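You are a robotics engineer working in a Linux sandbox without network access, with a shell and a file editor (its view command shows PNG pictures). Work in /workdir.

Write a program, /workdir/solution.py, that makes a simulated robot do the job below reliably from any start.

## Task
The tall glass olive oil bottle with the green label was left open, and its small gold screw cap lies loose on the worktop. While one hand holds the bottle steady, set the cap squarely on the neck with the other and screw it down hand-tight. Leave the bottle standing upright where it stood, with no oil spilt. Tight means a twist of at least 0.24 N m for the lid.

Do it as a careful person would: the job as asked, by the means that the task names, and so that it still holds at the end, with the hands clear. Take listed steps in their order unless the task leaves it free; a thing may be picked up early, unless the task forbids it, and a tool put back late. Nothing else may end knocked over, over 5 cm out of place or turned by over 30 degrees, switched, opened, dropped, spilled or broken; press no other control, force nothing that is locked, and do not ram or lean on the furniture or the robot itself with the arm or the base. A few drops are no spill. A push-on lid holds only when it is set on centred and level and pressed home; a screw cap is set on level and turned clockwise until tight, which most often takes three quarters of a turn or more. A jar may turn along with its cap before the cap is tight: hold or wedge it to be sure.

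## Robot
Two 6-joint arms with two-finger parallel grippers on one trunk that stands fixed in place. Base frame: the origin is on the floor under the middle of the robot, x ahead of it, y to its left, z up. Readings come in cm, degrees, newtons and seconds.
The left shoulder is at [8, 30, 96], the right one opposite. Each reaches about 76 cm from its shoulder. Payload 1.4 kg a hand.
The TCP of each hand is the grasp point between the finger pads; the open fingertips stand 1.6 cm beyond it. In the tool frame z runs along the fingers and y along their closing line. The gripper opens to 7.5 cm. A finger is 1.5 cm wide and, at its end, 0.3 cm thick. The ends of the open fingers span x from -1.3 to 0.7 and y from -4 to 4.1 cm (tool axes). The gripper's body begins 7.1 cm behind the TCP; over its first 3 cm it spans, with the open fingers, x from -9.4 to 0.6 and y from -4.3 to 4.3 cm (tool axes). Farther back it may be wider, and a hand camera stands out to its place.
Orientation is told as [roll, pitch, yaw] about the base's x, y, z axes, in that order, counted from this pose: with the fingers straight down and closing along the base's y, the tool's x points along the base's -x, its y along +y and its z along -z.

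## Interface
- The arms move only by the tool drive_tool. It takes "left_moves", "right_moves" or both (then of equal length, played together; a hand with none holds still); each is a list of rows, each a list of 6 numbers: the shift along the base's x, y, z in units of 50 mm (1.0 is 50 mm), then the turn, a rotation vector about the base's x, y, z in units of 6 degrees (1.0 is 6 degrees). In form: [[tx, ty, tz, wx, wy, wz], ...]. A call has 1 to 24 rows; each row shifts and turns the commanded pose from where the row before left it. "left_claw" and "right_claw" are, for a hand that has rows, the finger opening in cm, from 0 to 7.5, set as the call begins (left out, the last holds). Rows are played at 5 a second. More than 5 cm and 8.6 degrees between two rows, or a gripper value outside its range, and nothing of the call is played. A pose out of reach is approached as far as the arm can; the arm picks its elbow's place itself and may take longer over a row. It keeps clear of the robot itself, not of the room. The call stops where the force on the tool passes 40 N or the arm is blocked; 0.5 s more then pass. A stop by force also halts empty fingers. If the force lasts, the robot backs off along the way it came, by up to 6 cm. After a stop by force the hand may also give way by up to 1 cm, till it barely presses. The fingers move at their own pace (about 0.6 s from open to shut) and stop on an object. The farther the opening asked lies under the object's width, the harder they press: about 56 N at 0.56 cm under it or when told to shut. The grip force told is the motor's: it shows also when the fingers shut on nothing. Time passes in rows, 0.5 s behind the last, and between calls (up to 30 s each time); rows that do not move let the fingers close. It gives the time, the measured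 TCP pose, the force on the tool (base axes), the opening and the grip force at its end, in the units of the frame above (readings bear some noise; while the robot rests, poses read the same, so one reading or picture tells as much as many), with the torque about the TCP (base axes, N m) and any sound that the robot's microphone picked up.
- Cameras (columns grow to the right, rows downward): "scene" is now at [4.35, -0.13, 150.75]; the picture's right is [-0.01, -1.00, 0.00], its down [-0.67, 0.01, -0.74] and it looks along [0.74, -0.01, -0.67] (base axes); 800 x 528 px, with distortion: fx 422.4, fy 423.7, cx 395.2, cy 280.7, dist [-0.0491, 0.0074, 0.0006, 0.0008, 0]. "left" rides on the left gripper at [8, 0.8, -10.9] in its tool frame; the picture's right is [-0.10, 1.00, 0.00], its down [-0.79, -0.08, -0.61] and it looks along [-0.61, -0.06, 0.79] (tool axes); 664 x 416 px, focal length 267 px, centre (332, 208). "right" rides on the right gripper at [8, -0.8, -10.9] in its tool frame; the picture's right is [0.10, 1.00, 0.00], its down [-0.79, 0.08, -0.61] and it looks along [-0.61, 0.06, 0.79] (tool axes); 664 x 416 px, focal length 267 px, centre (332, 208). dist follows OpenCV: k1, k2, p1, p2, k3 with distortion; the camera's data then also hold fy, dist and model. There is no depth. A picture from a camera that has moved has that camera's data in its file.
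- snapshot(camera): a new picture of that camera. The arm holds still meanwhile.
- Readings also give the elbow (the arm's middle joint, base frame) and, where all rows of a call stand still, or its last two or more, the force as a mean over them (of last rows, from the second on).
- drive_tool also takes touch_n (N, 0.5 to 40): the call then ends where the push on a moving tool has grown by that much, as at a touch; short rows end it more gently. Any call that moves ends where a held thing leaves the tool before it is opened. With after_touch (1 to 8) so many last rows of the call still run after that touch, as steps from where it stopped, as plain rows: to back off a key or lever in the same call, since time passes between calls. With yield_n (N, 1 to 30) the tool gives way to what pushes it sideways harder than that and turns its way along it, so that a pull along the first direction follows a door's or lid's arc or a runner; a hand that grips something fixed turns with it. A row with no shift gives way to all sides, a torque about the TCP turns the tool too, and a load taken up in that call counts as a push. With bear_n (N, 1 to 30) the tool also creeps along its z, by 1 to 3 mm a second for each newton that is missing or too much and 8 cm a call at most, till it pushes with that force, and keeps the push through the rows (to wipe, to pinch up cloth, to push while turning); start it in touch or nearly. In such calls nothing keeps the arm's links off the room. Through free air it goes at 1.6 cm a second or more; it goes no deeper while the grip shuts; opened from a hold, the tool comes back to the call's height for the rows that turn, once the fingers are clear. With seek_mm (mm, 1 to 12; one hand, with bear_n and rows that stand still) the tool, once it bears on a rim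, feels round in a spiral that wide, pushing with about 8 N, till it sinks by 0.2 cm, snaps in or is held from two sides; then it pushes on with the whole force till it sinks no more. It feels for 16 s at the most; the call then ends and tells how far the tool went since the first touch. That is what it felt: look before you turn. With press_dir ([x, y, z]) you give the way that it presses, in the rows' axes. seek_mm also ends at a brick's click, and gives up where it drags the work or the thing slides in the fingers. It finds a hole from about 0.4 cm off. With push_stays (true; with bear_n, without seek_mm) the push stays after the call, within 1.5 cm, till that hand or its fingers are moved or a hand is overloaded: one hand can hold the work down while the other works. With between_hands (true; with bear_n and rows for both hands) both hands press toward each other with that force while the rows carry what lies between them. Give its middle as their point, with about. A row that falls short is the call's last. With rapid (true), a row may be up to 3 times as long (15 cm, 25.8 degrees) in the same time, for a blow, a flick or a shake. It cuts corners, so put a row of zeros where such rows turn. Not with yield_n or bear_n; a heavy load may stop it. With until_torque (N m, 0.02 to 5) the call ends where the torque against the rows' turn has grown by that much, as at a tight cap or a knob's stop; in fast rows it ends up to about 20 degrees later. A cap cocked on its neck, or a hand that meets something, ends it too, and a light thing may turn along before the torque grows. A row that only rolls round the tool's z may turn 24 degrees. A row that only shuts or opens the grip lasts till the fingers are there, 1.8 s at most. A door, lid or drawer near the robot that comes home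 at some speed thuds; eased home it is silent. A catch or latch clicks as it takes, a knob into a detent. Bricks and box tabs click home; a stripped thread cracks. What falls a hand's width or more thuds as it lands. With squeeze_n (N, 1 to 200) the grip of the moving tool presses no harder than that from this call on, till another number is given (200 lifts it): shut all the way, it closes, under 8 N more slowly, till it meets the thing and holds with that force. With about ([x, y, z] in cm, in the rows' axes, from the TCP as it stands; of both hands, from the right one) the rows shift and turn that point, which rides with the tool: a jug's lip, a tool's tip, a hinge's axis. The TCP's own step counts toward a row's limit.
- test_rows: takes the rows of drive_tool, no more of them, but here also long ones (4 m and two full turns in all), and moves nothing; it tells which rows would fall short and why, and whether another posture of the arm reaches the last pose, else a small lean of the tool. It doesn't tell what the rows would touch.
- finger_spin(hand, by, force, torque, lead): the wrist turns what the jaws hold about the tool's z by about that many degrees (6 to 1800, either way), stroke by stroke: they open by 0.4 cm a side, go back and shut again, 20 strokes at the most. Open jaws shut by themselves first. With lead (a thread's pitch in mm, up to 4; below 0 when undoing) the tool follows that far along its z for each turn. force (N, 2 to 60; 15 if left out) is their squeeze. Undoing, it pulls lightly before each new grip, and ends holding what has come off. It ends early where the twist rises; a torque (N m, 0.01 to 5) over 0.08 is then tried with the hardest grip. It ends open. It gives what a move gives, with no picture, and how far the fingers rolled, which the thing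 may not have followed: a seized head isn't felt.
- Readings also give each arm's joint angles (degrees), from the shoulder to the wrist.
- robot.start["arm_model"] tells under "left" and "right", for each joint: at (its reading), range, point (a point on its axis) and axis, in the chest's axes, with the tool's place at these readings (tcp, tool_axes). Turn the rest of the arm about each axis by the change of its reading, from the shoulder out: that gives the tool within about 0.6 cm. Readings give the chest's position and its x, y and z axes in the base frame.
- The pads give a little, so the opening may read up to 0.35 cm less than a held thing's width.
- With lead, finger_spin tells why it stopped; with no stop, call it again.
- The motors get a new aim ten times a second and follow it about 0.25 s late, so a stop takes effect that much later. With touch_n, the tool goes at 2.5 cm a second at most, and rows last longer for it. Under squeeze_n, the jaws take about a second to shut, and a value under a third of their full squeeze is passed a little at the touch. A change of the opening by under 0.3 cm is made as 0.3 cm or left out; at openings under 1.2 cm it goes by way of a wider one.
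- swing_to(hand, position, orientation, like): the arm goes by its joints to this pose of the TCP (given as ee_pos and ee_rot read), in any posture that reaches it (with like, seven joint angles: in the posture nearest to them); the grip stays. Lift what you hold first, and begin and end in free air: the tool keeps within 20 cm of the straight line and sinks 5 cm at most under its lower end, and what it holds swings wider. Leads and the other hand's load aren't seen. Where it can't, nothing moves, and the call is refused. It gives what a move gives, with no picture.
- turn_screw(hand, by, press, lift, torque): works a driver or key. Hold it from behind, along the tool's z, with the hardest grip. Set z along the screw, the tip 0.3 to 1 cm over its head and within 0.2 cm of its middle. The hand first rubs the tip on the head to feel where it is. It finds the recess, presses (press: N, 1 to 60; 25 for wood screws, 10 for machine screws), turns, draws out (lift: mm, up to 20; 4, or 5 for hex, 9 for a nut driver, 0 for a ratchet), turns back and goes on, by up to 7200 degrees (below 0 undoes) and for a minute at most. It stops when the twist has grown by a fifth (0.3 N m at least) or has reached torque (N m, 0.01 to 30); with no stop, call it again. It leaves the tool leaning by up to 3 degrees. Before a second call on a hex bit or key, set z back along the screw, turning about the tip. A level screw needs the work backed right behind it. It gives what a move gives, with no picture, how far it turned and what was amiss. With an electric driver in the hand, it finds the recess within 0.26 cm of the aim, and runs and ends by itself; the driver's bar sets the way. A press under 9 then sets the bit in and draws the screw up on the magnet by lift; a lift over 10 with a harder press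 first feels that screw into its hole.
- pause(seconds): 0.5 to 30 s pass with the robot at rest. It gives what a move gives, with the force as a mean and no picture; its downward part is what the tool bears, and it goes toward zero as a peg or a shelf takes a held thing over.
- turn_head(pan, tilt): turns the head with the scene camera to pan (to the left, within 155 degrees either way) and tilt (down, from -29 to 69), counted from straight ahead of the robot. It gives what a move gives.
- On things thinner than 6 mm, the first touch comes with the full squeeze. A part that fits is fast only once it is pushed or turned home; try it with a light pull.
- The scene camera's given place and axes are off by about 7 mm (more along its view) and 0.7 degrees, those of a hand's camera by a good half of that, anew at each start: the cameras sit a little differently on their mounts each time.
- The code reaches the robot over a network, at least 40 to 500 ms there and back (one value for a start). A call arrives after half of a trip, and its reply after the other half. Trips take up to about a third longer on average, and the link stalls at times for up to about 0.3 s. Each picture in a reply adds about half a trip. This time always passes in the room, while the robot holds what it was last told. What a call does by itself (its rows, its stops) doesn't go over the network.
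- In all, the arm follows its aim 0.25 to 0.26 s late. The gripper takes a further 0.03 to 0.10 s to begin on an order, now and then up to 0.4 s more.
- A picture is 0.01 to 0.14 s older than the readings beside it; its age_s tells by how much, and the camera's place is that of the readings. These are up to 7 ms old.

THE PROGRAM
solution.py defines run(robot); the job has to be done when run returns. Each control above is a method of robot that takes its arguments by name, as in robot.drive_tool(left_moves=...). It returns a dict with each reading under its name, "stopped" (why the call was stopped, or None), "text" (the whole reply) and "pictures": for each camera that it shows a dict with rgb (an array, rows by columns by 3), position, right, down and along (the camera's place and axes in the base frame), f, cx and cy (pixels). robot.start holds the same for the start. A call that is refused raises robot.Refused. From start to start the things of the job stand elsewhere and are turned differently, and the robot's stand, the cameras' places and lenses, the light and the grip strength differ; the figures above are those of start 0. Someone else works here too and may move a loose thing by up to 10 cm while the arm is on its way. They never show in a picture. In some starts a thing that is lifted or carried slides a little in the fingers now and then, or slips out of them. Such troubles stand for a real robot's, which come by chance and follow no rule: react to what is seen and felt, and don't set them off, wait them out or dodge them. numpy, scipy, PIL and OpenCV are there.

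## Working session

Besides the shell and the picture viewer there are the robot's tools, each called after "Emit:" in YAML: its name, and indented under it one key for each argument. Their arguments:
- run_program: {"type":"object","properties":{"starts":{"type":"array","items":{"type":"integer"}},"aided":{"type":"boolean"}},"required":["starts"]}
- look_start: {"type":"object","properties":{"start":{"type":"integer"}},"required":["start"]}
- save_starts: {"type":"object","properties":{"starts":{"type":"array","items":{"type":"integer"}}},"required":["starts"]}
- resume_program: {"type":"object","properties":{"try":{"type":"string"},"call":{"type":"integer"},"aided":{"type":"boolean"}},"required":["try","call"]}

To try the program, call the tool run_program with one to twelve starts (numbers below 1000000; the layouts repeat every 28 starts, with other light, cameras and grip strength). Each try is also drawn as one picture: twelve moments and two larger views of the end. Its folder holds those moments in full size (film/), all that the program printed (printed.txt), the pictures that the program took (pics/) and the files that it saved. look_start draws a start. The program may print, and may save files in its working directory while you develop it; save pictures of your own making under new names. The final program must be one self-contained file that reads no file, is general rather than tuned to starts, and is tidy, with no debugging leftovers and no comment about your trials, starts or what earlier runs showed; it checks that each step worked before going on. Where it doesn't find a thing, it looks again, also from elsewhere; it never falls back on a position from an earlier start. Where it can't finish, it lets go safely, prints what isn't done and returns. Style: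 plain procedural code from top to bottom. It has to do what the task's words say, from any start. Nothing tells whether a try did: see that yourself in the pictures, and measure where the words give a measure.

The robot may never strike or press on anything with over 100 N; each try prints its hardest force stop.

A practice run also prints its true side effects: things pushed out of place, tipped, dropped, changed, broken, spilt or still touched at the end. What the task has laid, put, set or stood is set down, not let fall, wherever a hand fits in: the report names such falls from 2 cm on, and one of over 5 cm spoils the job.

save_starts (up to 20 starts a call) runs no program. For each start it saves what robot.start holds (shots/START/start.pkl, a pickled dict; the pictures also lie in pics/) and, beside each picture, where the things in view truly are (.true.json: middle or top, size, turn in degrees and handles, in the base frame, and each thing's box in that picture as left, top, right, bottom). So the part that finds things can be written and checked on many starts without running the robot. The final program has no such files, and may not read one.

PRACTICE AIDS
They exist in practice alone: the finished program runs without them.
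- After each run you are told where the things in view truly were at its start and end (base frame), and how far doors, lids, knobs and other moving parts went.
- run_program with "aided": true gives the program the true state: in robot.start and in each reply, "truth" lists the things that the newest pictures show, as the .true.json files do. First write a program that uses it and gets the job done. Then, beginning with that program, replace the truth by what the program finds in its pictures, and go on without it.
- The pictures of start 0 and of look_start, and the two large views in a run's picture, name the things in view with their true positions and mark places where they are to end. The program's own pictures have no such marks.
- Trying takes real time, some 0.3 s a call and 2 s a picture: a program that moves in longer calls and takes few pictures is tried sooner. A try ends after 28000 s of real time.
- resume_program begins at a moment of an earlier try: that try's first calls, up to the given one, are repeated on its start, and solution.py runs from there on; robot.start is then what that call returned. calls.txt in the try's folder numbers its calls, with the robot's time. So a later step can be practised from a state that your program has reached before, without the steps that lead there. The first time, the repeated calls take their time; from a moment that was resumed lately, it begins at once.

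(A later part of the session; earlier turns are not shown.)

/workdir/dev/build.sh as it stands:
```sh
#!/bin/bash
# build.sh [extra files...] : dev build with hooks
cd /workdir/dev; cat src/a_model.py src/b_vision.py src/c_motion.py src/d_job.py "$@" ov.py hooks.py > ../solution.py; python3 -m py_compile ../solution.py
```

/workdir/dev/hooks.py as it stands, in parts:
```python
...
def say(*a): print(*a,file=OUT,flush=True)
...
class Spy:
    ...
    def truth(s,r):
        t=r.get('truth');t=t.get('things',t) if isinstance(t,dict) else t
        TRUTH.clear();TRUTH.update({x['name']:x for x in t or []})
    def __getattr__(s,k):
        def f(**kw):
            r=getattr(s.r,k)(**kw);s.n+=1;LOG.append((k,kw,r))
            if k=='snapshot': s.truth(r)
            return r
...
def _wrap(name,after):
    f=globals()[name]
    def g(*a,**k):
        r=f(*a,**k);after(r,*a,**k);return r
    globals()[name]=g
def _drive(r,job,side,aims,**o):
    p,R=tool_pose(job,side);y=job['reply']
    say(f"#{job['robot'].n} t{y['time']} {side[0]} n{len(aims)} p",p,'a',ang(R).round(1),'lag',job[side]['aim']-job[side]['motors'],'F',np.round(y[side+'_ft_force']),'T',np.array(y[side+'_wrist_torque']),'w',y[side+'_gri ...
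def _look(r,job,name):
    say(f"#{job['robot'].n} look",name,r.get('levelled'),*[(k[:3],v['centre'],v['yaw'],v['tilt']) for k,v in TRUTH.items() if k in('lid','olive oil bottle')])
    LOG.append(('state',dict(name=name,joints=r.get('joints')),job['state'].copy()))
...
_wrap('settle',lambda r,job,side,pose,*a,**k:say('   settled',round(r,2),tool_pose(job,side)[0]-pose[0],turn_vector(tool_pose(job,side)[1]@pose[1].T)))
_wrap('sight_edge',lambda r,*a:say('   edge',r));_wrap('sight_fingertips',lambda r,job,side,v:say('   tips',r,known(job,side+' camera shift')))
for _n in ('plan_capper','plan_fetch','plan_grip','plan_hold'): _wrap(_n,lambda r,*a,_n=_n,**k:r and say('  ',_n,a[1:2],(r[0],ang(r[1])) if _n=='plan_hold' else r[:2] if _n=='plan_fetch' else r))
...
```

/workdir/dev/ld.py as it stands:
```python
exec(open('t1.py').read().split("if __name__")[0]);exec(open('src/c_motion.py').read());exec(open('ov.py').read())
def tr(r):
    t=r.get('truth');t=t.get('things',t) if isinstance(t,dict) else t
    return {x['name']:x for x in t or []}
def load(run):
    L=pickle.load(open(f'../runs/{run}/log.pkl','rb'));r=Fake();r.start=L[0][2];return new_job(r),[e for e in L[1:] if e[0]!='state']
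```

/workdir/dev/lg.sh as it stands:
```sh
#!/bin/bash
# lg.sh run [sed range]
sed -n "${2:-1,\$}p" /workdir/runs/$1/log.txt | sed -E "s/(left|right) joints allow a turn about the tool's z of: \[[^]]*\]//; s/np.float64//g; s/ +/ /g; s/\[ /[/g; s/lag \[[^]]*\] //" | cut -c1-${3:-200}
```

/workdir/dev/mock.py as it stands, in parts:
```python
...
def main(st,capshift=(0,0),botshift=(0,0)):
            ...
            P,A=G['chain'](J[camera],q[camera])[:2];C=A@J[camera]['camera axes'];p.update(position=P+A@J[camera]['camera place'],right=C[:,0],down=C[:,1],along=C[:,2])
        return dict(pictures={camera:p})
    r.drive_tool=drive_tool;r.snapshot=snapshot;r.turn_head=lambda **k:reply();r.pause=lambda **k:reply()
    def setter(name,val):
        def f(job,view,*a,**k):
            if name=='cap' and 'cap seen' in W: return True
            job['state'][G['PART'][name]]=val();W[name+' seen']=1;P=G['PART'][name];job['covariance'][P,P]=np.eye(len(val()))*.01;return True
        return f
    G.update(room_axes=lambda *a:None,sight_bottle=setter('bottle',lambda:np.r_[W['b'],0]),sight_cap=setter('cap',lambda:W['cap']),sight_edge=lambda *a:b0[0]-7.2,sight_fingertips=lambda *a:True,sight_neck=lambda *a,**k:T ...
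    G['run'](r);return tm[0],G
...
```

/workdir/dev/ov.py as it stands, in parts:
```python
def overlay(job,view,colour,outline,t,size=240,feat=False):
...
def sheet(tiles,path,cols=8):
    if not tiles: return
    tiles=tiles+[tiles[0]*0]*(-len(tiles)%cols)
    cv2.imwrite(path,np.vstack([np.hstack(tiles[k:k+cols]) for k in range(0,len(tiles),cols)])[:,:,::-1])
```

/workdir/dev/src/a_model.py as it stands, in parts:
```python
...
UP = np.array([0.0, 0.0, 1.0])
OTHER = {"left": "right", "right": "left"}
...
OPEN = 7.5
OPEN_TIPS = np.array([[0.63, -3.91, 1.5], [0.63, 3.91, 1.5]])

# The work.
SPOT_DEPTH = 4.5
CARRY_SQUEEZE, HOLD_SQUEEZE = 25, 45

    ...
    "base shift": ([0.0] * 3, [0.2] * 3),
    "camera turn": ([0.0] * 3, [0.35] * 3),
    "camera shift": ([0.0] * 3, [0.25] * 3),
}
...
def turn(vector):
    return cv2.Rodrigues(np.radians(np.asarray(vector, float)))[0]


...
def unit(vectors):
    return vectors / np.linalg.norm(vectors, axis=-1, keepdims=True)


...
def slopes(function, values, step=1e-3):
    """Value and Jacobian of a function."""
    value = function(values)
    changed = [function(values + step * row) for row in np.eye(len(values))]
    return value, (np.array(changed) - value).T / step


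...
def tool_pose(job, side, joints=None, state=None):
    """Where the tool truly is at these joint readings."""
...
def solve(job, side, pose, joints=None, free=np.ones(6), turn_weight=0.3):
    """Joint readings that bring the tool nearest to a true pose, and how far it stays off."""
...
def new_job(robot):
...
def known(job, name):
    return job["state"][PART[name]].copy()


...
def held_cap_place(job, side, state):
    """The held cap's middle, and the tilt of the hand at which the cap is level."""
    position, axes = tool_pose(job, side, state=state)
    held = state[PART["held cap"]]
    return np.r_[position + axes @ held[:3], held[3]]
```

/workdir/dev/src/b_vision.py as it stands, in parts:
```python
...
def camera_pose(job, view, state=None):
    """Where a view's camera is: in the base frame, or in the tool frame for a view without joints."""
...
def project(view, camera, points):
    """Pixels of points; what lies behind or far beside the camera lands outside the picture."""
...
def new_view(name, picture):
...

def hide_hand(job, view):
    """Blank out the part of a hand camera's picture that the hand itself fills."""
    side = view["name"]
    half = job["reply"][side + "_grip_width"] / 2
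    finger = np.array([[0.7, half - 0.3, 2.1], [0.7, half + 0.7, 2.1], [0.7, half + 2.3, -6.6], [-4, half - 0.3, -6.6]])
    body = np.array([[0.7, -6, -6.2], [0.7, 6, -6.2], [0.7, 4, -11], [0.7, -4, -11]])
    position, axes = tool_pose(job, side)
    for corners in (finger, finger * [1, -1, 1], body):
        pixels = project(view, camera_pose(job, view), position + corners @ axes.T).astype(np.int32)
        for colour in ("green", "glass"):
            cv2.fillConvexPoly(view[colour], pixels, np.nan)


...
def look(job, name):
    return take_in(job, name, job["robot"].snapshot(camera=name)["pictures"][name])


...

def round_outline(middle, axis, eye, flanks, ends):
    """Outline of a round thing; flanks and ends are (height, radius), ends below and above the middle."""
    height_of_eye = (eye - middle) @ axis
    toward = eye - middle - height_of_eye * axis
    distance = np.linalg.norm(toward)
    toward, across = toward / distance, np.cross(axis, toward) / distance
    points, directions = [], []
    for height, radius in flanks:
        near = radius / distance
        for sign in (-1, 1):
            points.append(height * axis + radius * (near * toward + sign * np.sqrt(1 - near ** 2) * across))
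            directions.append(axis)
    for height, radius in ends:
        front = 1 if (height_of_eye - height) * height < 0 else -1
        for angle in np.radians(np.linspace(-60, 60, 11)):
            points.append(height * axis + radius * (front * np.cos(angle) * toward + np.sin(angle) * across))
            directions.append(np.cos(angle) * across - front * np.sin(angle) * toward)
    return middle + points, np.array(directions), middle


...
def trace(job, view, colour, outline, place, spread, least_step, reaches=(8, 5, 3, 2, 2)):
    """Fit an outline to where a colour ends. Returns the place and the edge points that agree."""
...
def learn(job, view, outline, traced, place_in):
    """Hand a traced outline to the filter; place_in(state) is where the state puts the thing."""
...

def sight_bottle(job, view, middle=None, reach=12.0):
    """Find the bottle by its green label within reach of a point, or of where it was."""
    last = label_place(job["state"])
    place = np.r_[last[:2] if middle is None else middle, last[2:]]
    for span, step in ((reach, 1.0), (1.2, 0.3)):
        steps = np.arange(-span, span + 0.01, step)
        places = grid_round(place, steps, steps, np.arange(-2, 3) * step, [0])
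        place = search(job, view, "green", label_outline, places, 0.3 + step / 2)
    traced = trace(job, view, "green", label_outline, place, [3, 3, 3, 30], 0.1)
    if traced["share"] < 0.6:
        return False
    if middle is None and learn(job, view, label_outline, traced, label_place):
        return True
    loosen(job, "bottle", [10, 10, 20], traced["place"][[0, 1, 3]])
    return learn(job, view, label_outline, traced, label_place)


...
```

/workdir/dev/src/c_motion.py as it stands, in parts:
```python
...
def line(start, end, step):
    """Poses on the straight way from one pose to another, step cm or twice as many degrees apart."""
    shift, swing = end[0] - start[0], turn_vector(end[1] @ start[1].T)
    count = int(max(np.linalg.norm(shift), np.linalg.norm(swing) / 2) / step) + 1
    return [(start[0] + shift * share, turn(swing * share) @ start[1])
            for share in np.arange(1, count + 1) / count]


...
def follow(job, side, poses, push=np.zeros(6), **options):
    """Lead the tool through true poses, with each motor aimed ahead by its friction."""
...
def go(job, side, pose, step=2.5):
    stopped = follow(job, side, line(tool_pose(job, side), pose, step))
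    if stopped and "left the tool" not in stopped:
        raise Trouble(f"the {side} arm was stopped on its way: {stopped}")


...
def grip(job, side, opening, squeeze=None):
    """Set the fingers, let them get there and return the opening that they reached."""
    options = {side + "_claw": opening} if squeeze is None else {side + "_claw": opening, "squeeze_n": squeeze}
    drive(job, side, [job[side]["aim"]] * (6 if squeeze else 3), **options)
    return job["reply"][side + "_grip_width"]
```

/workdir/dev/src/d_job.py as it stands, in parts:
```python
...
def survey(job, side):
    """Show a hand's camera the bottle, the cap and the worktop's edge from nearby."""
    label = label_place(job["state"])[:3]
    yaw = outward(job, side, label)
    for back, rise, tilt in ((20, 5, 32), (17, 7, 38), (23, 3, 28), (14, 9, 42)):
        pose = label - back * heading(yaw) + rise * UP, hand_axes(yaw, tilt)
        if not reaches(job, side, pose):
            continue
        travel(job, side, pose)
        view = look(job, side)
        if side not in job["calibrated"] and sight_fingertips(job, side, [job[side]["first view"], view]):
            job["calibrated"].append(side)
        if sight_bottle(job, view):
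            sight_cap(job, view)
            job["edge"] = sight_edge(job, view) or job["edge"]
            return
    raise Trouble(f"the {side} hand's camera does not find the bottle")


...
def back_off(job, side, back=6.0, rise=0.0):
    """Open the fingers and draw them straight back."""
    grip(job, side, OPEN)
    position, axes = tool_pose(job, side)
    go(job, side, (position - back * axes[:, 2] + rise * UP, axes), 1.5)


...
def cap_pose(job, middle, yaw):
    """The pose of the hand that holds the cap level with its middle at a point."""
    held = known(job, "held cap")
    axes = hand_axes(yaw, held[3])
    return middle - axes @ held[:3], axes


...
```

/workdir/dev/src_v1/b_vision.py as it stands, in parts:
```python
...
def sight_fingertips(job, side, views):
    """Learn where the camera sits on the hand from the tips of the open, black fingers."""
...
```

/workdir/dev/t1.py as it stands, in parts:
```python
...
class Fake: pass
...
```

View /tmp/m.png

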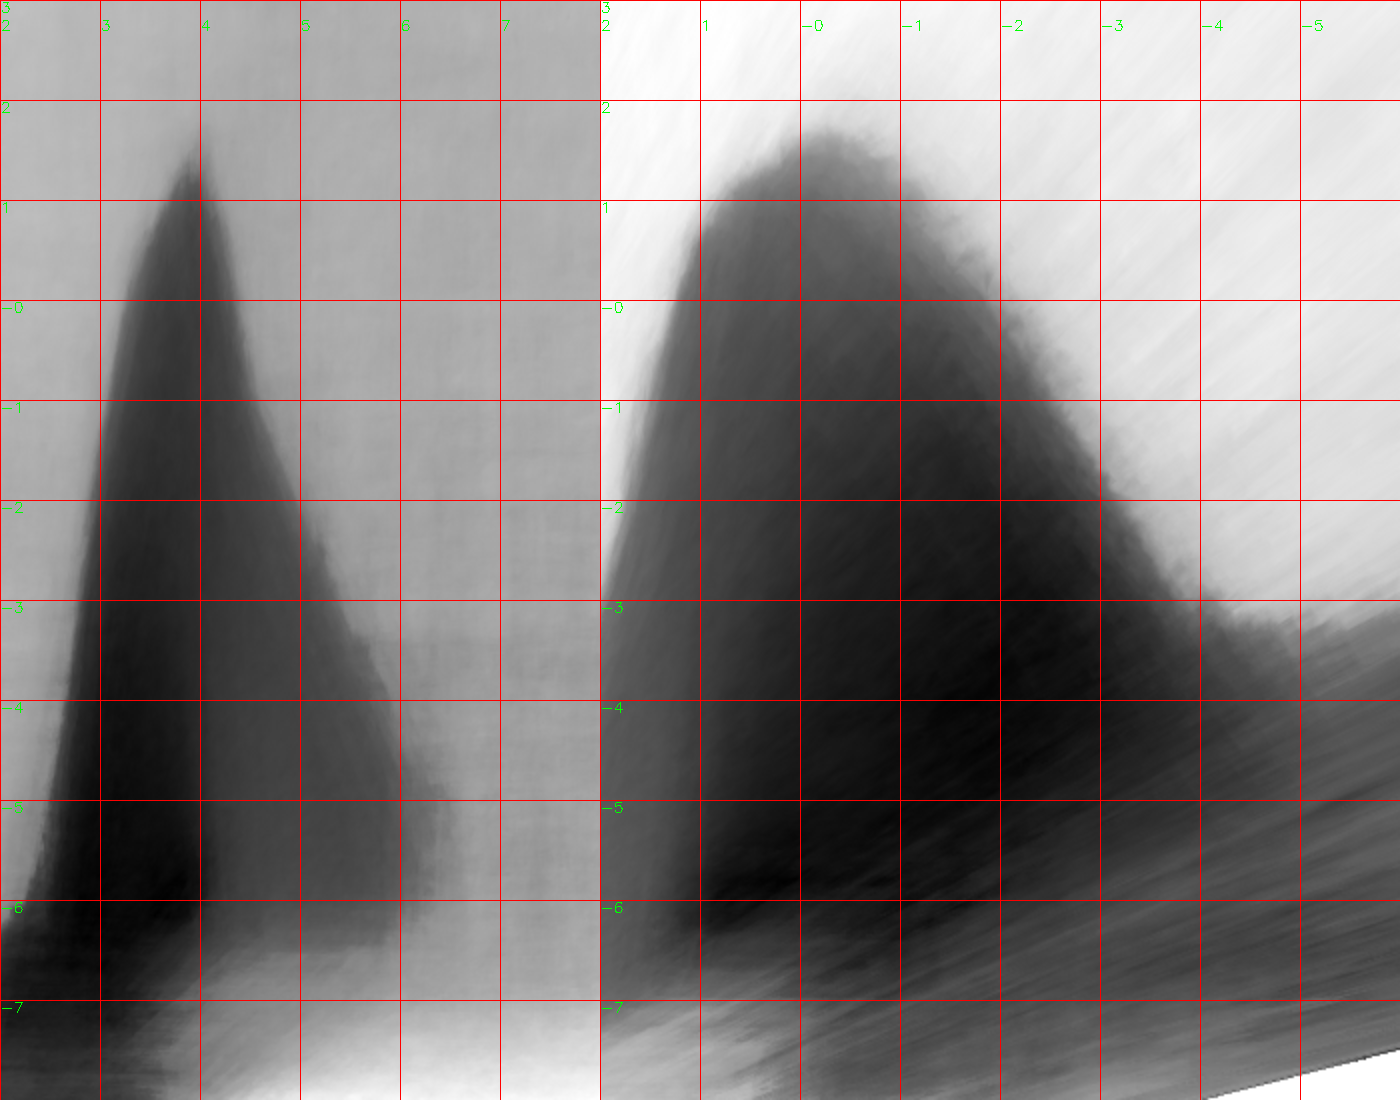

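```bash
cd /workdir/dev; python3 - <<'E'
p='src/b_vision.py';s=open(p).read()
s=s.replace('''def round_outline(''','''def fingers_outline(place, eye):
    """The two open fingers, in the tool frame."""
    points, directions = [], []
    for corners in (FINGER, FINGER * [1, -1, 1]):
        for first, second, count in zip(corners, corners[1:], (5, 5, 4, 2, 6, 6)):
            points += [first + (second - first) * share for share in (np.arange(count) + 0.5) / count]
            directions += [unit(second - first)] * count
    points = np.array(points)
    inside = np.c_[np.full(len(points), 0.6), np.sign(points[:, 1]) * 3.9, points[:, 2] - 0.6]
    return place + points, np.array(directions), place + inside


def round_outline(''')
open(p,'w').write(s)
p='src/a_model.py';s=open(p).read()
s=s.replace('OPEN_TIPS = np.array([[0.63, -3.91, 1.5], [0.63, 3.91, 1.5]])','''FINGER = np.array([[-3.3, 3.85, -2.4], [-1.9, 3.85, 0.0], [-1.2, 3.85, 1.4], [0.63, 3.8, 1.5],
                   [0.63, 4.05, 1.5], [0.63, 4.5, -0.8], [0.63, 5.7, -3.8]])''')
s=s.replace('"camera shift": ([0.0] * 3, [0.25] * 3)','"camera shift": ([0.0] * 3, [0.4, 0.3, 0.45])')
open(p,'w').write(s)
E
cat > t15.py <<'E'
exec(open('ld.py').read())
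from scipy.optimize import least_squares
V=[]
for i in range(40):
    r=Fake();r.start=pickle.load(open(f'../shots/{i}/start.pkl','rb'));job=new_job(r)
    for s in OTHER:
        v=new_view(s,r.start['pictures'][s]);v['joints']=None;V.append((job,v))
F0=FINGER.copy()
for it in range(4):
    T=[trace(job,v,'dark',fingers_outline,np.zeros(3),[.5]*3,0.12,(16,10,6,3,2,2)) for job,v in V]
    sh=np.array([t['share'] for t in T]);print(np.sort(sh).round(2)[::6])
    S=[(j,v,t) for (j,v),t in zip(V,T) if t['share']>0.5]
    cams=[camera_pose(j,v) for j,v,t in S]
    # alternate: linearised joint solve
    def res(k,x,F):
        global FINGER
        FINGER=F;j,v,t=S[k];cam=(cams[k][0]+x[:3],turn(x[3:])@cams[k][1]);g=t['good']
        return np.sum((project(v,cam,fingers_outline(np.zeros(3),0)[0][g])-t['edges'][g])*t['normals'][g],1)/0.4
    Fc=FINGER.copy();H=np.eye(21)/0.25**2;b=(Fc-F0).ravel()/0.25**2;keep=[]
    Pi=np.diag(1/np.array([.4,.3,.45,.35,.35,.35])**2)
    for k in range(len(S)):
        x0=np.r_[-S[k][2]['place'],0,0,0]
        e,A=slopes(lambda x:res(k,x,Fc),x0);_,B=slopes(lambda f:res(k,x0,f.reshape(-1,3)),Fc.ravel())
        e=e-A@x0;W=np.linalg.inv(np.eye(len(e))+A@np.linalg.inv(Pi)@A.T);H+=B.T@W@B;b+=B.T@W@e;keep.append((e,A,B,W))
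    d=-np.linalg.solve(H,b);FINGER=Fc+d.reshape(-1,3)
    X=np.array([-np.linalg.inv(Pi)@A.T@W@(e+B@d) for e,A,B,W in keep]);print(len(S),X.mean(0),X.std(0),np.mean([np.std(e+B@d+A@x)*.4 for (e,A,B,W),x in zip(keep,X)]))
print(FINGER.round(2).tolist())
sheet([overlay(j,v,'dark',fingers_outline,t,400) for (j,v),t in list(zip(V,T))[:12]],'/tmp/m.png',4)
E
python3 t15.py
```

```text
[0.38 0.61 0.7  0.75 0.79 0.82 0.86 0.88 0.89 0.89 0.91 0.93 0.96 0.98]
76 [-0.01 -0.    0.03  0.01  0.   -0.04] [0.38 0.23 0.44 0.18 0.21 0.21] 0.23009291356806094
[0.46 0.62 0.75 0.84 0.89 0.95 0.96 0.98 0.98 0.98 1.   1.   1.   1.  ]
79 [-0.02 -0.    0.01 -0.03 -0.   -0.03] [0.38 0.22 0.45 0.2  0.25 0.2 ] 0.19081324976231107
[0.52 0.68 0.73 0.84 0.89 0.95 0.98 0.98 0.98 1.   1.   1.   1.   1.  ]
80 [-0.03 -0.    0.01 -0.02 -0.   -0.03] [0.39 0.23 0.46 0.21 0.23 0.21] 0.1637387574796288
[0.52 0.66 0.73 0.84 0.89 0.95 0.98 0.98 1.   1.   1.   1.   1.   1.  ]
80 [-0.03 -0.    0.01 -0.02 -0.   -0.03] [0.4  0.23 0.46 0.21 0.24 0.21] 0.16102665322757428
[[-3.62, 3.84, -2.11], [-1.68, 3.7, 0.03], [-0.43, 3.7, 1.43], [0.61, 3.69, 1.43], [0.7, 3.94, 1.43], [0.7, 4.42, -1.25], [0.7, 5.51, -3.88]]
```

View /tmp/m.png

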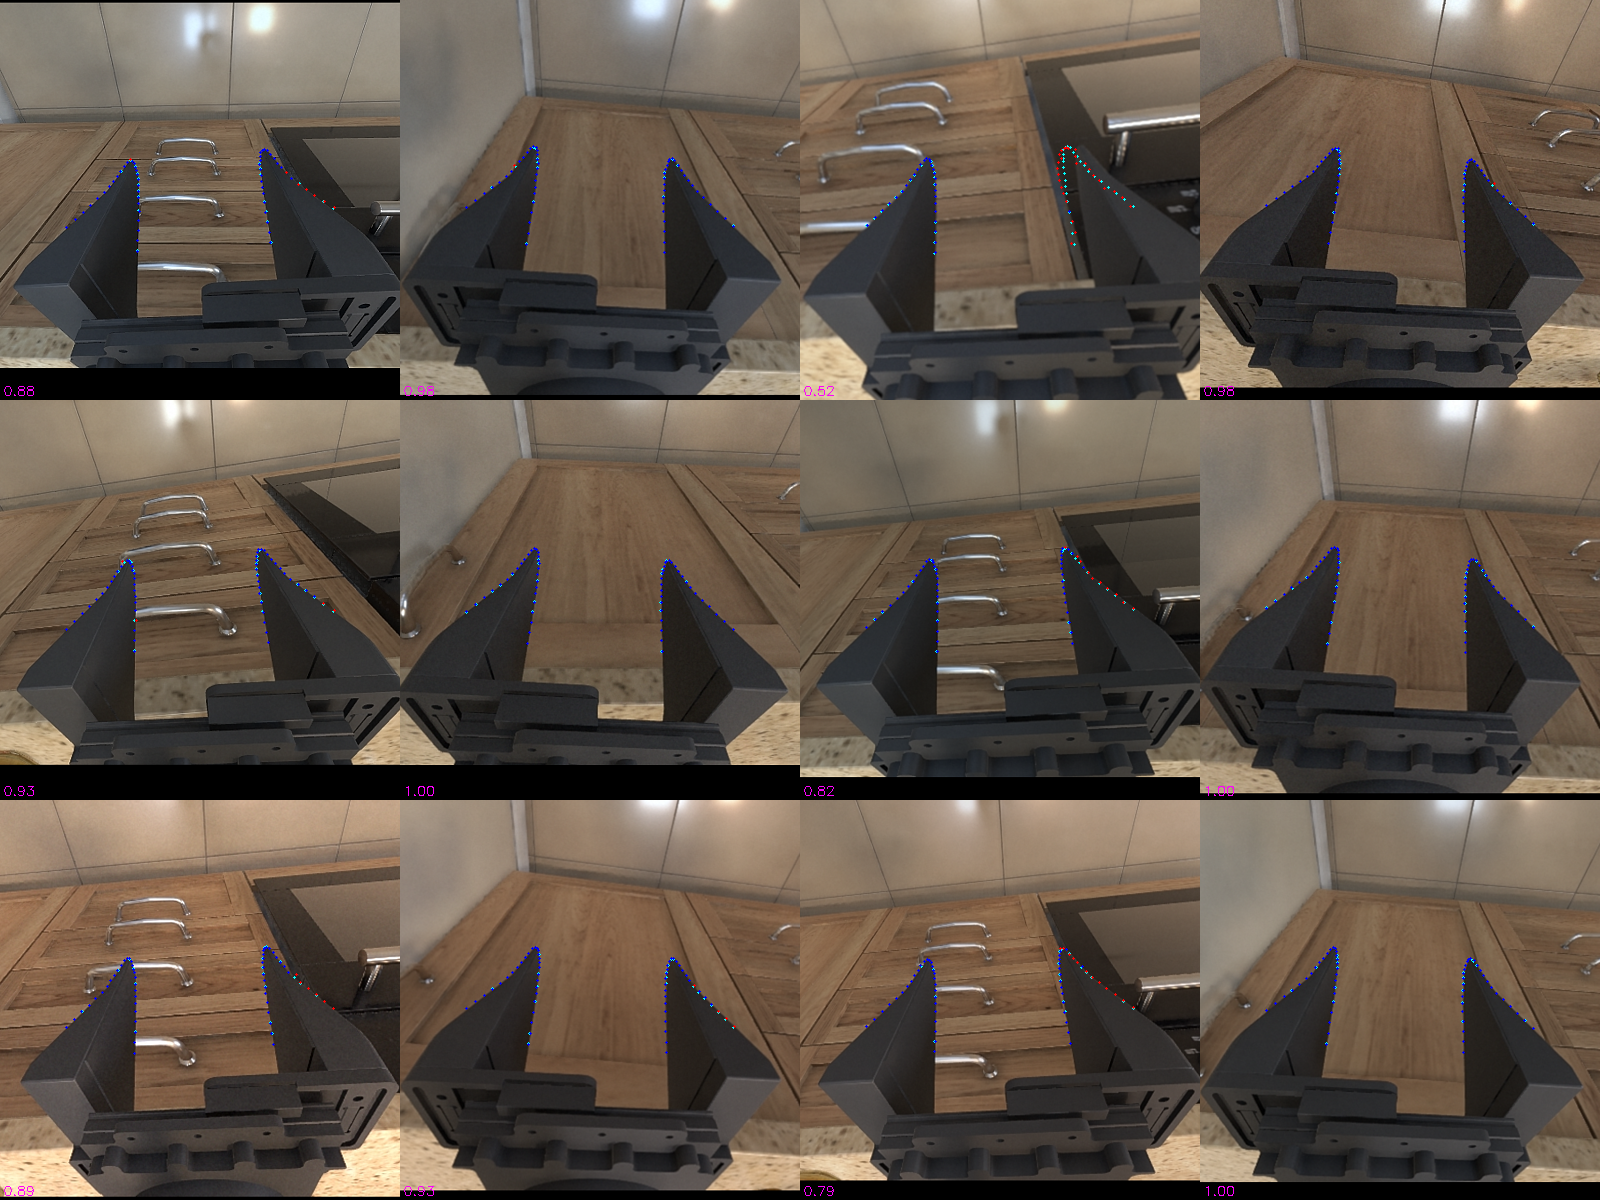

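```bash
cd /workdir/dev; python3 - <<'E'
p='src/a_model.py';s=open(p).read()
a=s.index('FINGER = ');b=s.index('\n\n# The work')
s=s[:a]+'''FINGER = np.array([[-3.62, 3.84, -2.11], [-1.68, 3.7, 0.03], [-0.43, 3.7, 1.43], [0.61, 3.69, 1.43],
                   [0.7, 3.94, 1.43], [0.7, 4.42, -1.25], [0.7, 5.51, -3.88]])'''+s[b:]
s=s.replace('[0.4, 0.3, 0.45])','[0.4, 0.25, 0.45])').replace('"camera turn": ([0.0] * 3, [0.35] * 3)','"camera turn": ([0.0] * 3, [0.3] * 3)')
open(p,'w').write(s)
p='src/b_vision.py';s=open(p).read()
s=s.replace('''        hide_hand(job, view)
''','''        if name not in job["calibrated"] and job["reply"][name + "_grip_width"] > OPEN - 0.1:
            sight_fingers(job, view)
        hide_hand(job, view)
''')
s=s.replace('''def sight_bottle(''','''def sight_fingers(job, view):
    """Learn where a camera sits on its hand from the open, black fingers."""
    view = dict(view, joints=None)
    traced = trace(job, view, "dark", fingers_outline, np.zeros(3), [0.5] * 3, 0.12, (16, 10, 6, 3, 2, 2))
    if traced["share"] > 0.78 and learn(job, view, fingers_outline, traced, lambda state: np.zeros(3)):
        job["calibrated"].append(view["name"])


def sight_bottle(''')
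open(p,'w').write(s)
p='src/d_job.py';s=open(p).read()
s=s.replace('''        if side not in job["calibrated"] and sight_fingertips(job, side, [job[side]["first view"], view]):
            job["calibrated"].append(side)
''','')
open(p,'w').write(s)
p='hooks.py';s=open(p).read()
s=s.replace("_wrap('sight_fingertips',lambda r,job,side,v:say('   tips',r,known(job,side+' camera shift')))","_wrap('sight_fingers',lambda r,job,v:say('   fingers',job['calibrated'],known(job,v['name']+' camera shift')))")
s=s.replace("if k=='snapshot': s.truth(r)","s.truth(r)")
s=s.replace("def _look(","def tru(): return ' '.join(f\"{k[:3]}{v['centre']} y{v['yaw']:.0f} t{v['tilt']}\" for k,v in TRUTH.items() if k in('lid','olive oil bottle'))\ndef _look(")
s=s.replace("""*[(k[:3],v['centre'],v['yaw'],v['tilt']) for k,v in TRUTH.items() if k in('lid','olive oil bottle')])""","tru())")
s=s.replace("'right j','stops so'))])","'right j','stops so'))],tru() if job.get('capper') else '')")
open(p,'w').write(s)
p='mock.py';s=open(p).read()
s=s.replace("sight_fingertips=lambda *a:True","sight_fingers=lambda *a:True")
open(p,'w').write(s)
import pickle
L=pickle.load(open('../runs/008_start2/log.pkl','rb'))
for k,kw,r in L[-14:]:
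    if k!='state':
        t=r['truth'];t=t.get('things',t) if isinstance(t,dict) else t
        print(k,[x for x in t if x['name']=='lid'])
print(r['text'] if k!='state' else L[-2][2]['text'][:1500])
E
tail -4 ../runs/008_start2/calls.txt | cut -c1-200
```

```text
snapshot [{'name': 'lid', 'centre': [56.9, 10.0, 124.2], 'size': [3.3, 3.3, 2.0], 'yaw': -83.0, 'tilt': 1, 'foot_top_z': [123.1, 125.2]}]
drive_tool [{'name': 'lid', 'centre': [56.8, 9.9, 123.7], 'size': [3.3, 3.3, 2.0], 'yaw': -61.0, 'tilt': 0, 'foot_top_z': [122.7, 124.7]}]
drive_tool [{'name': 'lid', 'centre': [56.9, 9.9, 123.8], 'size': [3.3, 3.3, 2.0], 'yaw': -61.0, 'tilt': 0, 'foot_top_z': [122.8, 124.8]}]
drive_tool [{'name': 'lid', 'centre': [56.9, 9.9, 124.1], 'size': [3.3, 3.3, 2.0], 'yaw': -61.0, 'tilt': 1, 'foot_top_z': [123.1, 125.2]}]
drive_tool [{'name': 'lid', 'centre': [56.9, 9.9, 124.0], 'size': [3.3, 3.3, 2.0], 'yaw': -61.0, 'tilt': 0, 'foot_top_z': [122.9, 125.0]}]
snapshot [{'name': 'lid', 'centre': [56.9, 9.9, 124.0], 'size': [3.3, 3.3, 2.0], 'yaw': -61.0, 'tilt': 0, 'foot_top_z': [122.9, 125.0]}]
drive_tool [{'name': 'lid', 'centre': [56.9, 9.9, 122.1], 'size': [3.3, 3.3, 2.0], 'yaw': -61.0, 'tilt': 0, 'foot_top_z': [121.1, 123.2]}]
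drive_tool [{'name': 'lid', 'centre': [56.9, 9.9, 122.3], 'size': [3.3, 3.3, 2.0], 'yaw': -62.0, 'tilt': 0, 'foot_top_z': [121.2, 123.3]}]
drive_tool [{'name': 'lid', 'centre': [57.0, 9.9, 122.8], 'size': [3.3, 3.3, 2.0], 'yaw': -62.0, 'tilt': 1, 'foot_top_z': [121.7, 123.8]}]
drive_tool [{'name': 'lid', 'centre': [56.9, 10.0, 122.6], 'size': [3.3, 3.3, 2.0], 'yaw': -61.0, 'tilt': 0, 'foot_top_z': [121.5, 123.6]}]
snapshot [{'name': 'lid', 'centre': [56.9, 10.0, 122.6], 'size': [3.3, 3.3, 2.0], 'yaw': -61.0, 'tilt': 0, 'foot_top_z': [121.5, 123.6]}]
taken
62 97.8 s drive_tool
63 99.0 s drive_tool
64 100.2 s drive_tool
65 100.2 s snapshot
```

```bash
cd /workdir/dev; cat > xlib.py <<'E'
def sight_held_cap(job,side,view): return True
def save(job,name):
    _pk.dump({k:v for k,v in job.items() if k!='robot'},open(name+'.pkl','wb'));say('saved',name,'at call',job['robot'].n)
def resume(robot,path):
    job=_pk.load(open('/workdir/runs/'+path+'.pkl','rb'));job['robot']=robot;return job
def rel():
    b=np.array(TRUTH['olive oil bottle']['centre'])+14.4*UP;return np.array(TRUTH['lid']['centre'])-b
def capmid(job,side): return held_cap_place(job,side,job['state'])[:3]
E
cat > x1.py <<'E'
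def run(robot):
    job=resume(robot,'008_start2/hover');side=job['capper'];look(job,side)
    M=capmid(job,side)-rel();yaw=5
    for up in (1.6,1.2,0.9,0.6,0.3,0.0,-0.3,-0.6,-1.0,-1.5):
        follow(job,side,line(tool_pose(job,side),cap_pose(job,M+up*UP,yaw),0.4));say('  up',up)
        if rel()[2]>up+0.7: break
    look(job,side);save(job,'on')
    for k in range(8):
        c=capmid(job,side);c[:2]=M[:2];c[2]-=0.3
        for y in range(yaw-10,yaw-51,-10):
            follow(job,side,line(tool_pose(job,side),cap_pose(job,c,y),1.0))
        look(job,side)
        if abs(job['reply'][side+'_wrist_torque'][2])>0.35: break
        grip(job,side,4.5);c[2]+=0.2
        go(job,side,cap_pose(job,c,yaw),2);look(job,side);grip(job,side,0,25)
    grip(job,side,7.5);back_off(job,side);back_off(job,OTHER[side],10)
E
./build.sh xlib.py x1.py
```

```text
(no output)
```

Emit:
resume_program:
  try: "008_start2"
  call: 65
  aided: true

```text
start 2: the program crashed; ended at 122 s after 16 calls; force stops 0; side effects: oil is still touched; picture: runs/009_start2/film.png
truly, at the start (base frame, cm): olive oil bottle middle [57.0, 10.0, 105.4], turned -90.0 degrees; lid middle [60.0, -4.0, 92.0], turned -90.0 degrees; top tool unit drawer middle [74.2, 24.9, 78.6], slid to 0.0 (shut 0.0, open 47.5); crockery cupboard door middle [54.4, -27.2, 51.4], turned to 0.0 degrees (shut 0.0, open 108.0); second tool unit drawer middle [74.2, 24.9, 64.1], slid to 0.0 (shut 0.0, open 47.5)
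truly, at the end (base frame, cm): olive oil bottle middle [57.0, 10.0, 105.4], turned -90.0 degrees; lid middle [57.0, 10.0, 119.4], turned -106.0 degrees; top tool unit drawer middle [74.2, 24.9, 78.6], slid to 0.0 (shut 0.0, open 47.5); cooking spray can middle [86.5, 32.5, 100.1], turned -90.0 degrees; spray button middle [86.5, 32.5, 110.3], slid to -0.0 (shut 0.0, open 0.3); measuring jug middle [92.0, -8.0, 98.2], turned -70.0 degrees; second tool unit drawer middle [74.2, 24.9, 64.1], slid to 0.0 (shut 0.0, open 47.5); tongs middle [101.7, 9.4, 92.5], turned -2.0 degrees
truly, parts that move: top tool unit drawer slides from 0 (shut) to 475 (open) mm: 0 at the start, 0 to 0 on the way, 0 at the end; crockery cupboard door turns from 0 (shut) to 108 (open) degrees: 0 at the start, 0 to 0 on the way, 0 at the end; second tool unit drawer slides from 0 (shut) to 475 (open) mm: 0 at the start, 0 to 0 on the way, 0 at the end; kitchen scale tare button slides from 0 (shut) to 2 (open) mm: -0 at the start, -0 to -0 on the way, -0 at the end; spray button slides from 0 (shut) to 3 (open) mm: -0 at the start, -0 to -0 on the way, -0 at the end
Traceback (most recent call last):
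  File "solution.py", line 1051, in run
    try: _run(Spy(robot))
         ~~~~^^^^^^^^^^^^
  File "solution.py", line 992, in run
    go(job,side,cap_pose(job,c,yaw),2);look(job,side);grip(job,side,0,25)
    ~~^^^^^^^^^^^^^^^^^^^^^^^^^^^^^^^^
  File "solution.py", line 714, in go
    raise Trouble(f"the {side} arm was stopped on its way: {stopped}")
<run_path>.Trouble: the left arm was stopped on its way: left hand out of reach, approached as far as the arm can
```

```bash
cd /workdir; dev/lg.sh 009_start2 '1,$' 260; cat runs/009_start2/log.txt | grep -o "lag \[[^]]*\]" | tail -8
```

```text
#1 look left True oli[57.0, 10.0, 105.4] y-90 t0 lid[56.9, 10.0, 122.6] y-61 t0
#2 t102.4 l n6 p [57.56 9.96 120.87] a [5.2 3.5 0.3] F [-1. 1. 0.] T [0.04 0.06 -0.07] w 3.16 oli[57.0, 10.0, 105.4] y-90 t0 lid[57.1, 9.8, 120.8] y-57 t0
 up 1.6
#3 t103.4 l n2 p [57.41 10.03 120.96] a [5. 2.9 -0.1] F [2. -3. 2.] T [-0.03 0.04 0.01] w 3.16 oli[57.0, 10.0, 105.4] y-90 t0 lid[56.9, 9.9, 120.8] y-57 t1
 up 1.2
#4 t104.2 l n2 p [57.44 10.01 120.86] a [5. 2.9 -0. ] F [-2. 1. -1.] T [-0.1 -0.04 -0.01] w 3.16 left hand out of reach, approached as far as the arm can left hand out of reach, approached as far as the arm can: row 1 (row 1: the arm would meet the other arm; 
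 up 0.9
#5 t105.0 l n3 p [57.45 10.04 120.87] a [5. 2.9 -0. ] F [1. -2. 1.] T [0. 0.03 0.06] w 3.16 left hand out of reach, approached as far as the arm can left hand out of reach, approached as far as the arm can: row 1 (row 1: the arm would meet the other arm; short
 up 0.6
#6 t106.2 l n3 p [57.45 10.04 120.87] a [5. 2.9 -0. ] F [1. -2. 2.] T [0.01 0.07 0.05] w 3.16 oli[57.0, 10.0, 105.4] y-90 t0 lid[57.0, 9.9, 120.8] y-57 t1
 up 0.3
#7 t107.4 l n4 p [57.43 10.05 120.89] a [5. 2.9 -0. ] F [0. -0. 0.] T [0. 0.01 0.01] w 3.16 left hand out of reach, approached as far as the arm can left hand out of reach, approached as far as the arm can: row 3 (row 3: the arm would meet the other arm; short
 up 0.0
#8 look left True oli[57.0, 10.0, 105.4] y-90 t0 lid[57.0, 9.9, 120.8] y-57 t1
saved on at call 8
#9 t109.7 l n7 p [57.56 10.15 120.25] a [-5.1 3.2 0.4] F [4. -2. 3.] T [0.04 0.03 0.04] w 3.16 oli[57.0, 10.0, 105.4] y-90 t0 lid[57.1, 10.0, 120.1] y-67 t0
#10 t111.5 l n6 p [57.51 10.06 120.44] a [-13.1 2.9 -0.1] F [4. -2. 3.] T [0.02 0.06 0.01] w 3.16 oli[57.0, 10.0, 105.4] y-90 t0 lid[57.0, 10.0, 120.3] y-75 t0
#11 t113.5 l n7 p [57.44 10.17 120.4 ] a [-23.2 3.5 -0.2] F [-3. 0. -4.] T [-0.01 -0.05 0.04] w 3.16 oli[57.0, 10.0, 105.4] y-90 t0 lid[56.9, 10.1, 120.3] y-85 t0
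#12 t115.5 l n7 p [57.5 10.06 120.38] a [-33.2 3.3 -0.1] F [-3. 0. -2.] T [-0.01 0.03 0.04] w 3.16 oli[57.0, 10.0, 105.4] y-90 t0 lid[57.0, 10.1, 120.4] y-95 t0
#13 t117.5 l n7 p [57.5 10.04 120.23] a [-43.1 3.5 -0.6] F [-5. -0. -4.] T [-0.01 -0.04 0.05] w 3.16 oli[57.0, 10.0, 105.4] y-90 t0 lid[57.0, 10.1, 120.2] y-105 t1
#14 look left True oli[57.0, 10.0, 105.4] y-90 t0 lid[57.0, 10.1, 120.2] y-105 t1
#15 t119.5 l n3 p [57.49 10. 120.11] a [-43.2 3.7 -0.8] F [-1. -0. -1.] T [-0.02 -0.04 0.04] w 4.56 {'left_claw': 4.5} oli[57.0, 10.0, 105.4] y-90 t0 lid[57.0, 10.0, 119.5] y-106 t0
#16 t122.2 l n14 p [57.44 10.07 120.56] a [-8.6 3.2 -0.3] F [-4. 3. -4.] T [-0.03 -0.08 -0.06] w 4.56 left hand out of reach, approached as far as the arm can left hand out of reach, approached as far as the arm can: row 10 (row 10: the arm would meet the othe
lag [0. 0. 0. 0. 0. 0.]
lag [-0.03 -0.67 -0.02 -0.05 -0.08  0.12]
lag [-0.92 -0.82  0.37 -0.08 -2.87 -0.46]
lag [-0.79  0.25 -0.8   0.06 -2.71 -0.56]
lag [-0.86  1.04 -1.18  0.18 -2.76 -0.37]
lag [-0.77  1.24 -1.63  0.52 -2.74 -0.72]
lag [-0.81  1.25 -1.63  0.57 -2.69 -0.69]
lag [0. 0. 0. 0. 0. 0.]
```

```bash
cd /workdir; python3 - <<'E'
import pickle
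L=[e for e in pickle.load(open('runs/009_start2/log.pkl','rb')) if e[0]=='drive_tool']
for i in (2,5,-1):
    print(L[i][1]);print('\n'.join(l for l in L[i][2]['text'].split('\n') if not l.startswith(('right_','left_','chest','head','truth')))[:900]);print()
L=[e for e in pickle.load(open('runs/008_start16/log.pkl','rb')) if e[0]=='drive_tool']
print('\n'.join(l for l in L[-1][2]['text'].split('\n') if not l.startswith(('left_','chest','head','truth')))[:1200])
E
dev/lg.sh 008_start16 '18,$' 170 | grep -v plan_
```

```text
{'left_moves': [[0.0702344547686792, -0.03030039069541246, -0.2163828270421959, 0.07429913623719889, 0.12300792640356926, 0.00906422314753502], [0.0, 0.0, 0.0, 0.0, 0.0, 0.0]]}
time: 104.2
left hand out of reach, approached as far as the arm can: row 1 (row 1: the arm would meet the other arm; short by 0.4 cm and 0.0 degrees)
left joints allow a turn about the tool's z of: [120.0, -110.0]

{'left_moves': [[-0.007680683110146446, -0.004624876701603853, 0.07808066862143619, -0.0008084100542655399, -0.011849092557472185, -0.009740450662138755], [0.004255474196052944, 0.00047375429648326416, -0.06905243948440329, 0.0003090064163307577, 0.005940159574515092, 0.00015150213346080315], [0.004256935946821727, 0.00047369245993991174, -0.06905184291356078, 0.0003121446433248666, 0.005945289298275557, 0.00015155811612916516], [0.0, 0.0, 0.0, 0.0, 0.0, 0.0]]}
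time: 107.4
left hand out of reach, approached as far as the arm can: row 3 (row 3: the arm would meet the other arm; short by 0.3 cm and 0.0 degrees)
left joints allow a turn about the tool's z of: [120.0, -110.0]

{'left_moves': [[-0.12202530406760417, -0.07158066864736909, 0.08644276702545142, -0.15880059469189448, -0.028511822168482765, 0.9278238475913985], [0.0028549835258246505, 0.00018371083523334165, 0.014929238841997972, -0.036442257565178396, -0.0015067287240155033, 0.6173167408029673], [0.0030086229923824703, 0.00040846539923578007, 0.014090172412431911, -0.036725253240418, -0.00014310395723061834, 0.6173132215769671], [0.003144745530619275, 0.0006302266764173226, 0.013146149958271281, -0.036820648226174806, 0.001259947213877977, 0.6173134364813212], [0.003263719360846551, 0.0008468427551193258, 0.012120236939051666, -0.036715673356259575, 0.0026713564747721445, 0.6173177031273168], [0.0033655595738323997, 0.0010564216964795037, 0.011041036884125787, -0.03640531580617533, 0.004057596556283886, 0.617326208150143], [0.04656751936294086, -0.01711007447836437, 0.05785453850909335, -0.049944060549497814, -0.02485006014120598, 0.6172772068778137], [0.06360538513989553, -0.027522823104405347, -0.16006910889282722, 0.05254063366069268, 0.1895105992689109, 0.6176064209487447], [-0.0007247122914620264, 0.0003530962735162291, -0.007140388073077019, -0.006025443088255127, 0.027935804435203774, 0.6178775709126128], [0.0020946951011296734, -0.0006357002514953081, 0.007032690431415745, -0.017157234918408596, 0.0005211818427658656, 0.6179157655245219], [0.0020007262628553234, -0.00026637145818355636, 0.0062060164591486, -0.016439978006076734, 0.0010465640977131666, 0.6179285640718806], [0.001901326848167173, 0.00012312055247676312, 0.005467354276009928, -0.01567447352695715,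 0.0014674606780437404, 0.617942083414532], [0.0017944881274004842, 0.0005292173576400217, 0.004823950268342969, -0.014881902664433387, 0.0017845460297927166, 0.6179561003330464], [0.0, 0.0, 0.0, 0.0, 0.0, 0.0]]}
time: 122.2
left hand out of reach, approached as far as the arm can: row 10 (row 10: the arm would meet the other arm; short by 0.0 cm and 4.0 degrees)
left joints allow a turn about the tool's z of: [120.0, -110.0]

time: 92.8
right_ee_pos: [67.37, -0.8, 121.76]
right_ee_rot: [127.8, -85.1, -116.7]
right_ft_force: [7.0, 2.4, 7.1]
right_wrist_torque: [0.0, 0.18, -0.02]
right_grip_width: 3.17
right_finger_force: 25.6
right_joint angles: [29.8, 48.9, 0.0, 27.8, 10.1, 108.8, 2.9]
right_elbow: [25.0, -19.1, 113.39]
right hand out of reach, approached as far as the arm can: row 7 (row 7: the arm would meet the other arm; short by 2.4 cm and 3.0 degrees)
right joints allow a turn about the tool's z of: [0.0, -120.0]
#7 t16.2 r n11 p [49.17 -9.1 105.76] a [25.7 31.9 0.2] F [-4. -3. -3.] T [0. 0.07 0.01] w 7.49 
#8 look right True ('oli', [67.0, 0.0, 105.4], -90.0, 0) ('lid', [70.0, -14.0, 92.0], -90.0, 0)
 tips True [-0.26 -0.05 0.51]
 trace green 1.0 [67.47 -0.25 100.77 -0.74]
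 learn True -> [67.29 -0.19 100.83 -0.37]
 trace gold 1.0 [69.87 -14.17 92.02]
 learn True -> [70.16 -14.2 91.83]
 edge None
#9 t20.5 r n11 p [36.05 -27.92 105.14] a [10.2 59.6 0.3] F [0. 1. -1.] T [-0.04 -0.01 -0.09] w 7.49 
#10 t25.6 r n14 p [63.48 -15.96 98.94] a [13.5 39.6 -0.1] F [3. 0. 2.] T [0. 0.12 0.02] w 7.49 
#11 look right None ('oli', [67.0, 0.0, 105.4], -90.0, 0) ('lid', [70.0, -14.0, 92.0], -90.0, 0)
 trace gold 0.97 [69.88 -14.05 91.89]
 learn True -> [70.13 -14.1 91.85]
#12 t27.9 r n4 p [67.61 -14.7 95.17] a [13.8 39.8 -0. ] F [-8. -2. -0.] T [-0.04 -0.06 0.02] w 7.49 
#13 look right None ('oli', [67.0, 0.0, 105.4], -90.0, 0) ('lid', [70.0, -14.0, 92.0], -90.0, 0)
 trace gold 1.0 [69.94 -14.04 91.81]
 learn True -> [70.11 -14.07 91.86]
#14 t29.9 r n2 p [68.7 -14.46 95.12] a [13.5 39.8 -0.2] F [10. 3. 3.] T [-0.05 0.09 -0.11] w 7.49 
#15 t31.9 r n6 p [70.14 -14.07 93.08] a [13.7 39.9 -0.1] F [-1. 0. 0.] T [0.05 -0.04 -0.03] w 7.49 
#16 t33.4 r n3 p [70.11 -13.91 92.74] a [14. 40. 0.1] F [6. 1. 0.] T [0.02 0.03 -0.06] w 7.49 
#17 t34.8 r n3 p [70.1 -13.97 93.01] a [14. 39.8 -0. ] F [3. 2. -0.] T [0.05 0.01 -0.01] w 7.49 
#18 t36.2 r n3 p [70.1 -14.01 92.46] a [13.8 39.9 -0.1] F [9. 2. 2.] T [-0.04 0.06 -0.02] w 7.49 
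#19 t37.6 r n3 p [69.96 -14.09 92.9 ] a [14. 40.2 0.3] F [1. 1. -1.] T [-0.01 0.01 0. ] w 7.49 
#20 t39.0 r n3 p [70.04 -14.14 92.45] a [13.6 40.1 -0.1] F [7. 1. 1.] T [-0.02 0.06 0.03] w 7.49 
 settled 0.39 [-0.07 -0.07 -0.38] [-0.12 0.12 -0.18]
#21 t43.2 r n6 p [70.05 -14.14 92.42] a [13.6 40. -0.2] F [-4. -2. 0.] T [0. -0.08 0.04] w 3.13 {'right_claw': 0.0, 'squeeze_n': 25} 
#22 t44.9 r n4 p [70.08 -14.08 93.93] a [13.5 39.6 -0.3] F [-8. -1. -1.] T [0.04 -0.05 0.04] w 3.13 
#23 t46.7 r n5 p [64.17 -15.17 93.05] a [14.3 40.4 -0.2] F [7. 1. 1.] T [-0.06 0.05 -0.01] w 3.13 
#24 t48.1 r n3 p [64.23 -14.98 92.41] a [14.7 39.8 0.4] F [2. 0. 2.] T [-0.04 0.04 0.04] w 3.13 
 settled 0.13 [-0.01 0.13 -0.01] [0.34 -0.14 0.09]
#25 t49.7 r n3 p [64.21 -14.76 92.38] a [15.1 39.6 0.6] F [2. 0. 2.] T [-0.07 0.11 0.04] w 7.49 {'right_claw': 7.5} 
#26 t51.5 r n5 p [61.14 -15.51 96.65] a [15.1 39.9 0.6] F [5. 2. 0.] T [0.04 -0.06 -0.03] w 7.49 
#27 t54.3 r n3 p [57.44 -16.65 98.56] a [14.4 30.3 0.1] F [6. 2. 1.] T [0.01 0.11 -0.01] w 7.49 
#28 look right True ('oli', [67.0, 0.0, 105.4], -90.0, 0) ('lid', [64.2, -14.9, 92.0], -89.0, 0)
 trace gold 1.0 [64.18 -15.03 91.8 ]
 learn True -> [64.21 -15.01 91.83]
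#29 t56.7 r n4 p [61.82 -15.57 94.97] a [14.4 30. 0.1] F [-5. -0. 0.] T [0. 0.04 -0.01] w 7.49 
#30 look right None ('oli', [67.0, 0.0, 105.4], -90.0, 0) ('lid', [64.2, -14.9, 92.0], -89.0, 0)
 trace gold 0.81 [64.06 -15.06 91.79]
 learn True -> [64.14 -15.04 91.84]
#31 t60.7 r n12 p [61.97 -15.53 92.83] a [14.4 -2.5 -0. ] F [-0. 1. 2.] T [-0.02 0.05 0. ] w 7.49 
#32 t62.5 r n5 p [64.19 -14.97 92.27] a [14.5 -3. 0. ] F [-4. -0. 2.] T [0.01 -0.09 0. ] w 7.49 
 settled 0.13 [0.05 0.07 0.1 ] [0.06 -0.04 0.03]
#33 t67.1 r n6 p [64.23 -14.99 92.11] a [14.5 -3. 0. ] F [-2. -0. 1.] T [-0.02 -0.06 0.01] w 3.17 {'right_claw': 0.0, 'squeeze_n': 25} 
capper right [0.27 -0. -0.11 -3. ]
#34 t68.7 r n4 p [64.24 -14.98 93.93] a [14.5 -2.6 0.1] F [-1. -0. -2.] T [-0.04 -0.07 -0.02] w 3.17 
#35 t72.2 r n13 p [64.28 -14.98 121.89] a [14.6 -3.2 -0.1] F [-5. -1. -3.] T [0.05 -0.08 -0.01] w 3.17 
#36 t74.0 r n5 p [68.45 -7.23 123.92] a [26. -2.9 0.1] F [-8. -4. -5.] T [-0.02 -0.11 -0.02] w 3.17 
#37 look right True ('oli', [67.0, 0.0, 105.4], -90.0, 0) ('lid', [68.2, -7.1, 123.8], -76.0, 2)
#38 t78.6 l n15 p [53.96 -0.18 98.36] a [0. 0. -0.1] F [1. -1. 1.] T [0. 0.04 0.04] w 7.49 
#39 look left True ('oli', [67.0, 0.0, 105.4], -90.0, 0) ('lid', [68.2, -7.1, 123.8], -76.0, 2)
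 trace green 0.92 [67.16 -0.16 101.02 -0.85]
 learn True -> [67.33 -0.11 100.86 -0.45]
#40 t80.8 l n4 p [60.28 0.02 98.45] a [-0.3 0.1 0.2] F [-4. 3. 1.] T [0.02 -0.01 0.04] w 7.49 
#41 look left True ('oli', [67.0, 0.0, 105.4], -90.0, 0) ('lid', [68.2, -7.0, 123.8], -76.0, 2)
 trace green 0.65 [67.32 -0.55 100.71 -12.49]
 learn True -> [67.3 -0.06 100.83 -0.54]
#42 t83.1 l n3 p [61.14 -0.14 98.3 ] a [-0.6 -0.1 0. ] F [-4. 3. 1.] T [-0.02 -0.05 0.01] w 7.49 
#43 t84.5 l n3 p [61.36 0.01 98.25] a [-0.6 -0.1 0. ] F [-4. 2. 2.] T [0.01 -0.01 0.03] w 7.49 
 settled 0.1 [0.06 0.02 -0.08] [0.05 -0.07 -0.04]
#44 t86.7 l n7 p [66.7 -0.13 98.33] a [-0.6 -0.1 0.1] F [-6. 3. 1.] T [0. -0.05 0.06] w 7.49 
 settled 0.13 [-0.11 -0.07 -0. ] [0.08 -0.13 -0.04]
#45 t89.2 l n6 p [66.75 -0.1 98.35] a [-0.5 -0. 0. ] F [-7. 4. 1.] T [-0.06 -0.09 -0.09] w 6.16 {'left_claw': 0.0, 'squeeze_n': 45} 
#46 look left True ('oli', [67.0, 0.0, 105.4], -90.0, 0) ('lid', [68.2, -7.0, 123.8], -76.0, 2)
#47 look right True ('oli', [67.0, 0.0, 105.4], -90.0, 0) ('lid', [68.2, -7.0, 123.8], -76.0, 2)
range 1.035446814424624 51.035446814424624
#48 t92.8 r n7 p [68.02 -0.98 120.87] a [10.6 -1.4 -0.8] F [7. 2. 7.] T [0. 0.18 -0.02] w 3.17 right hand out of reach, approached as far as the arm can right hand out of
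```

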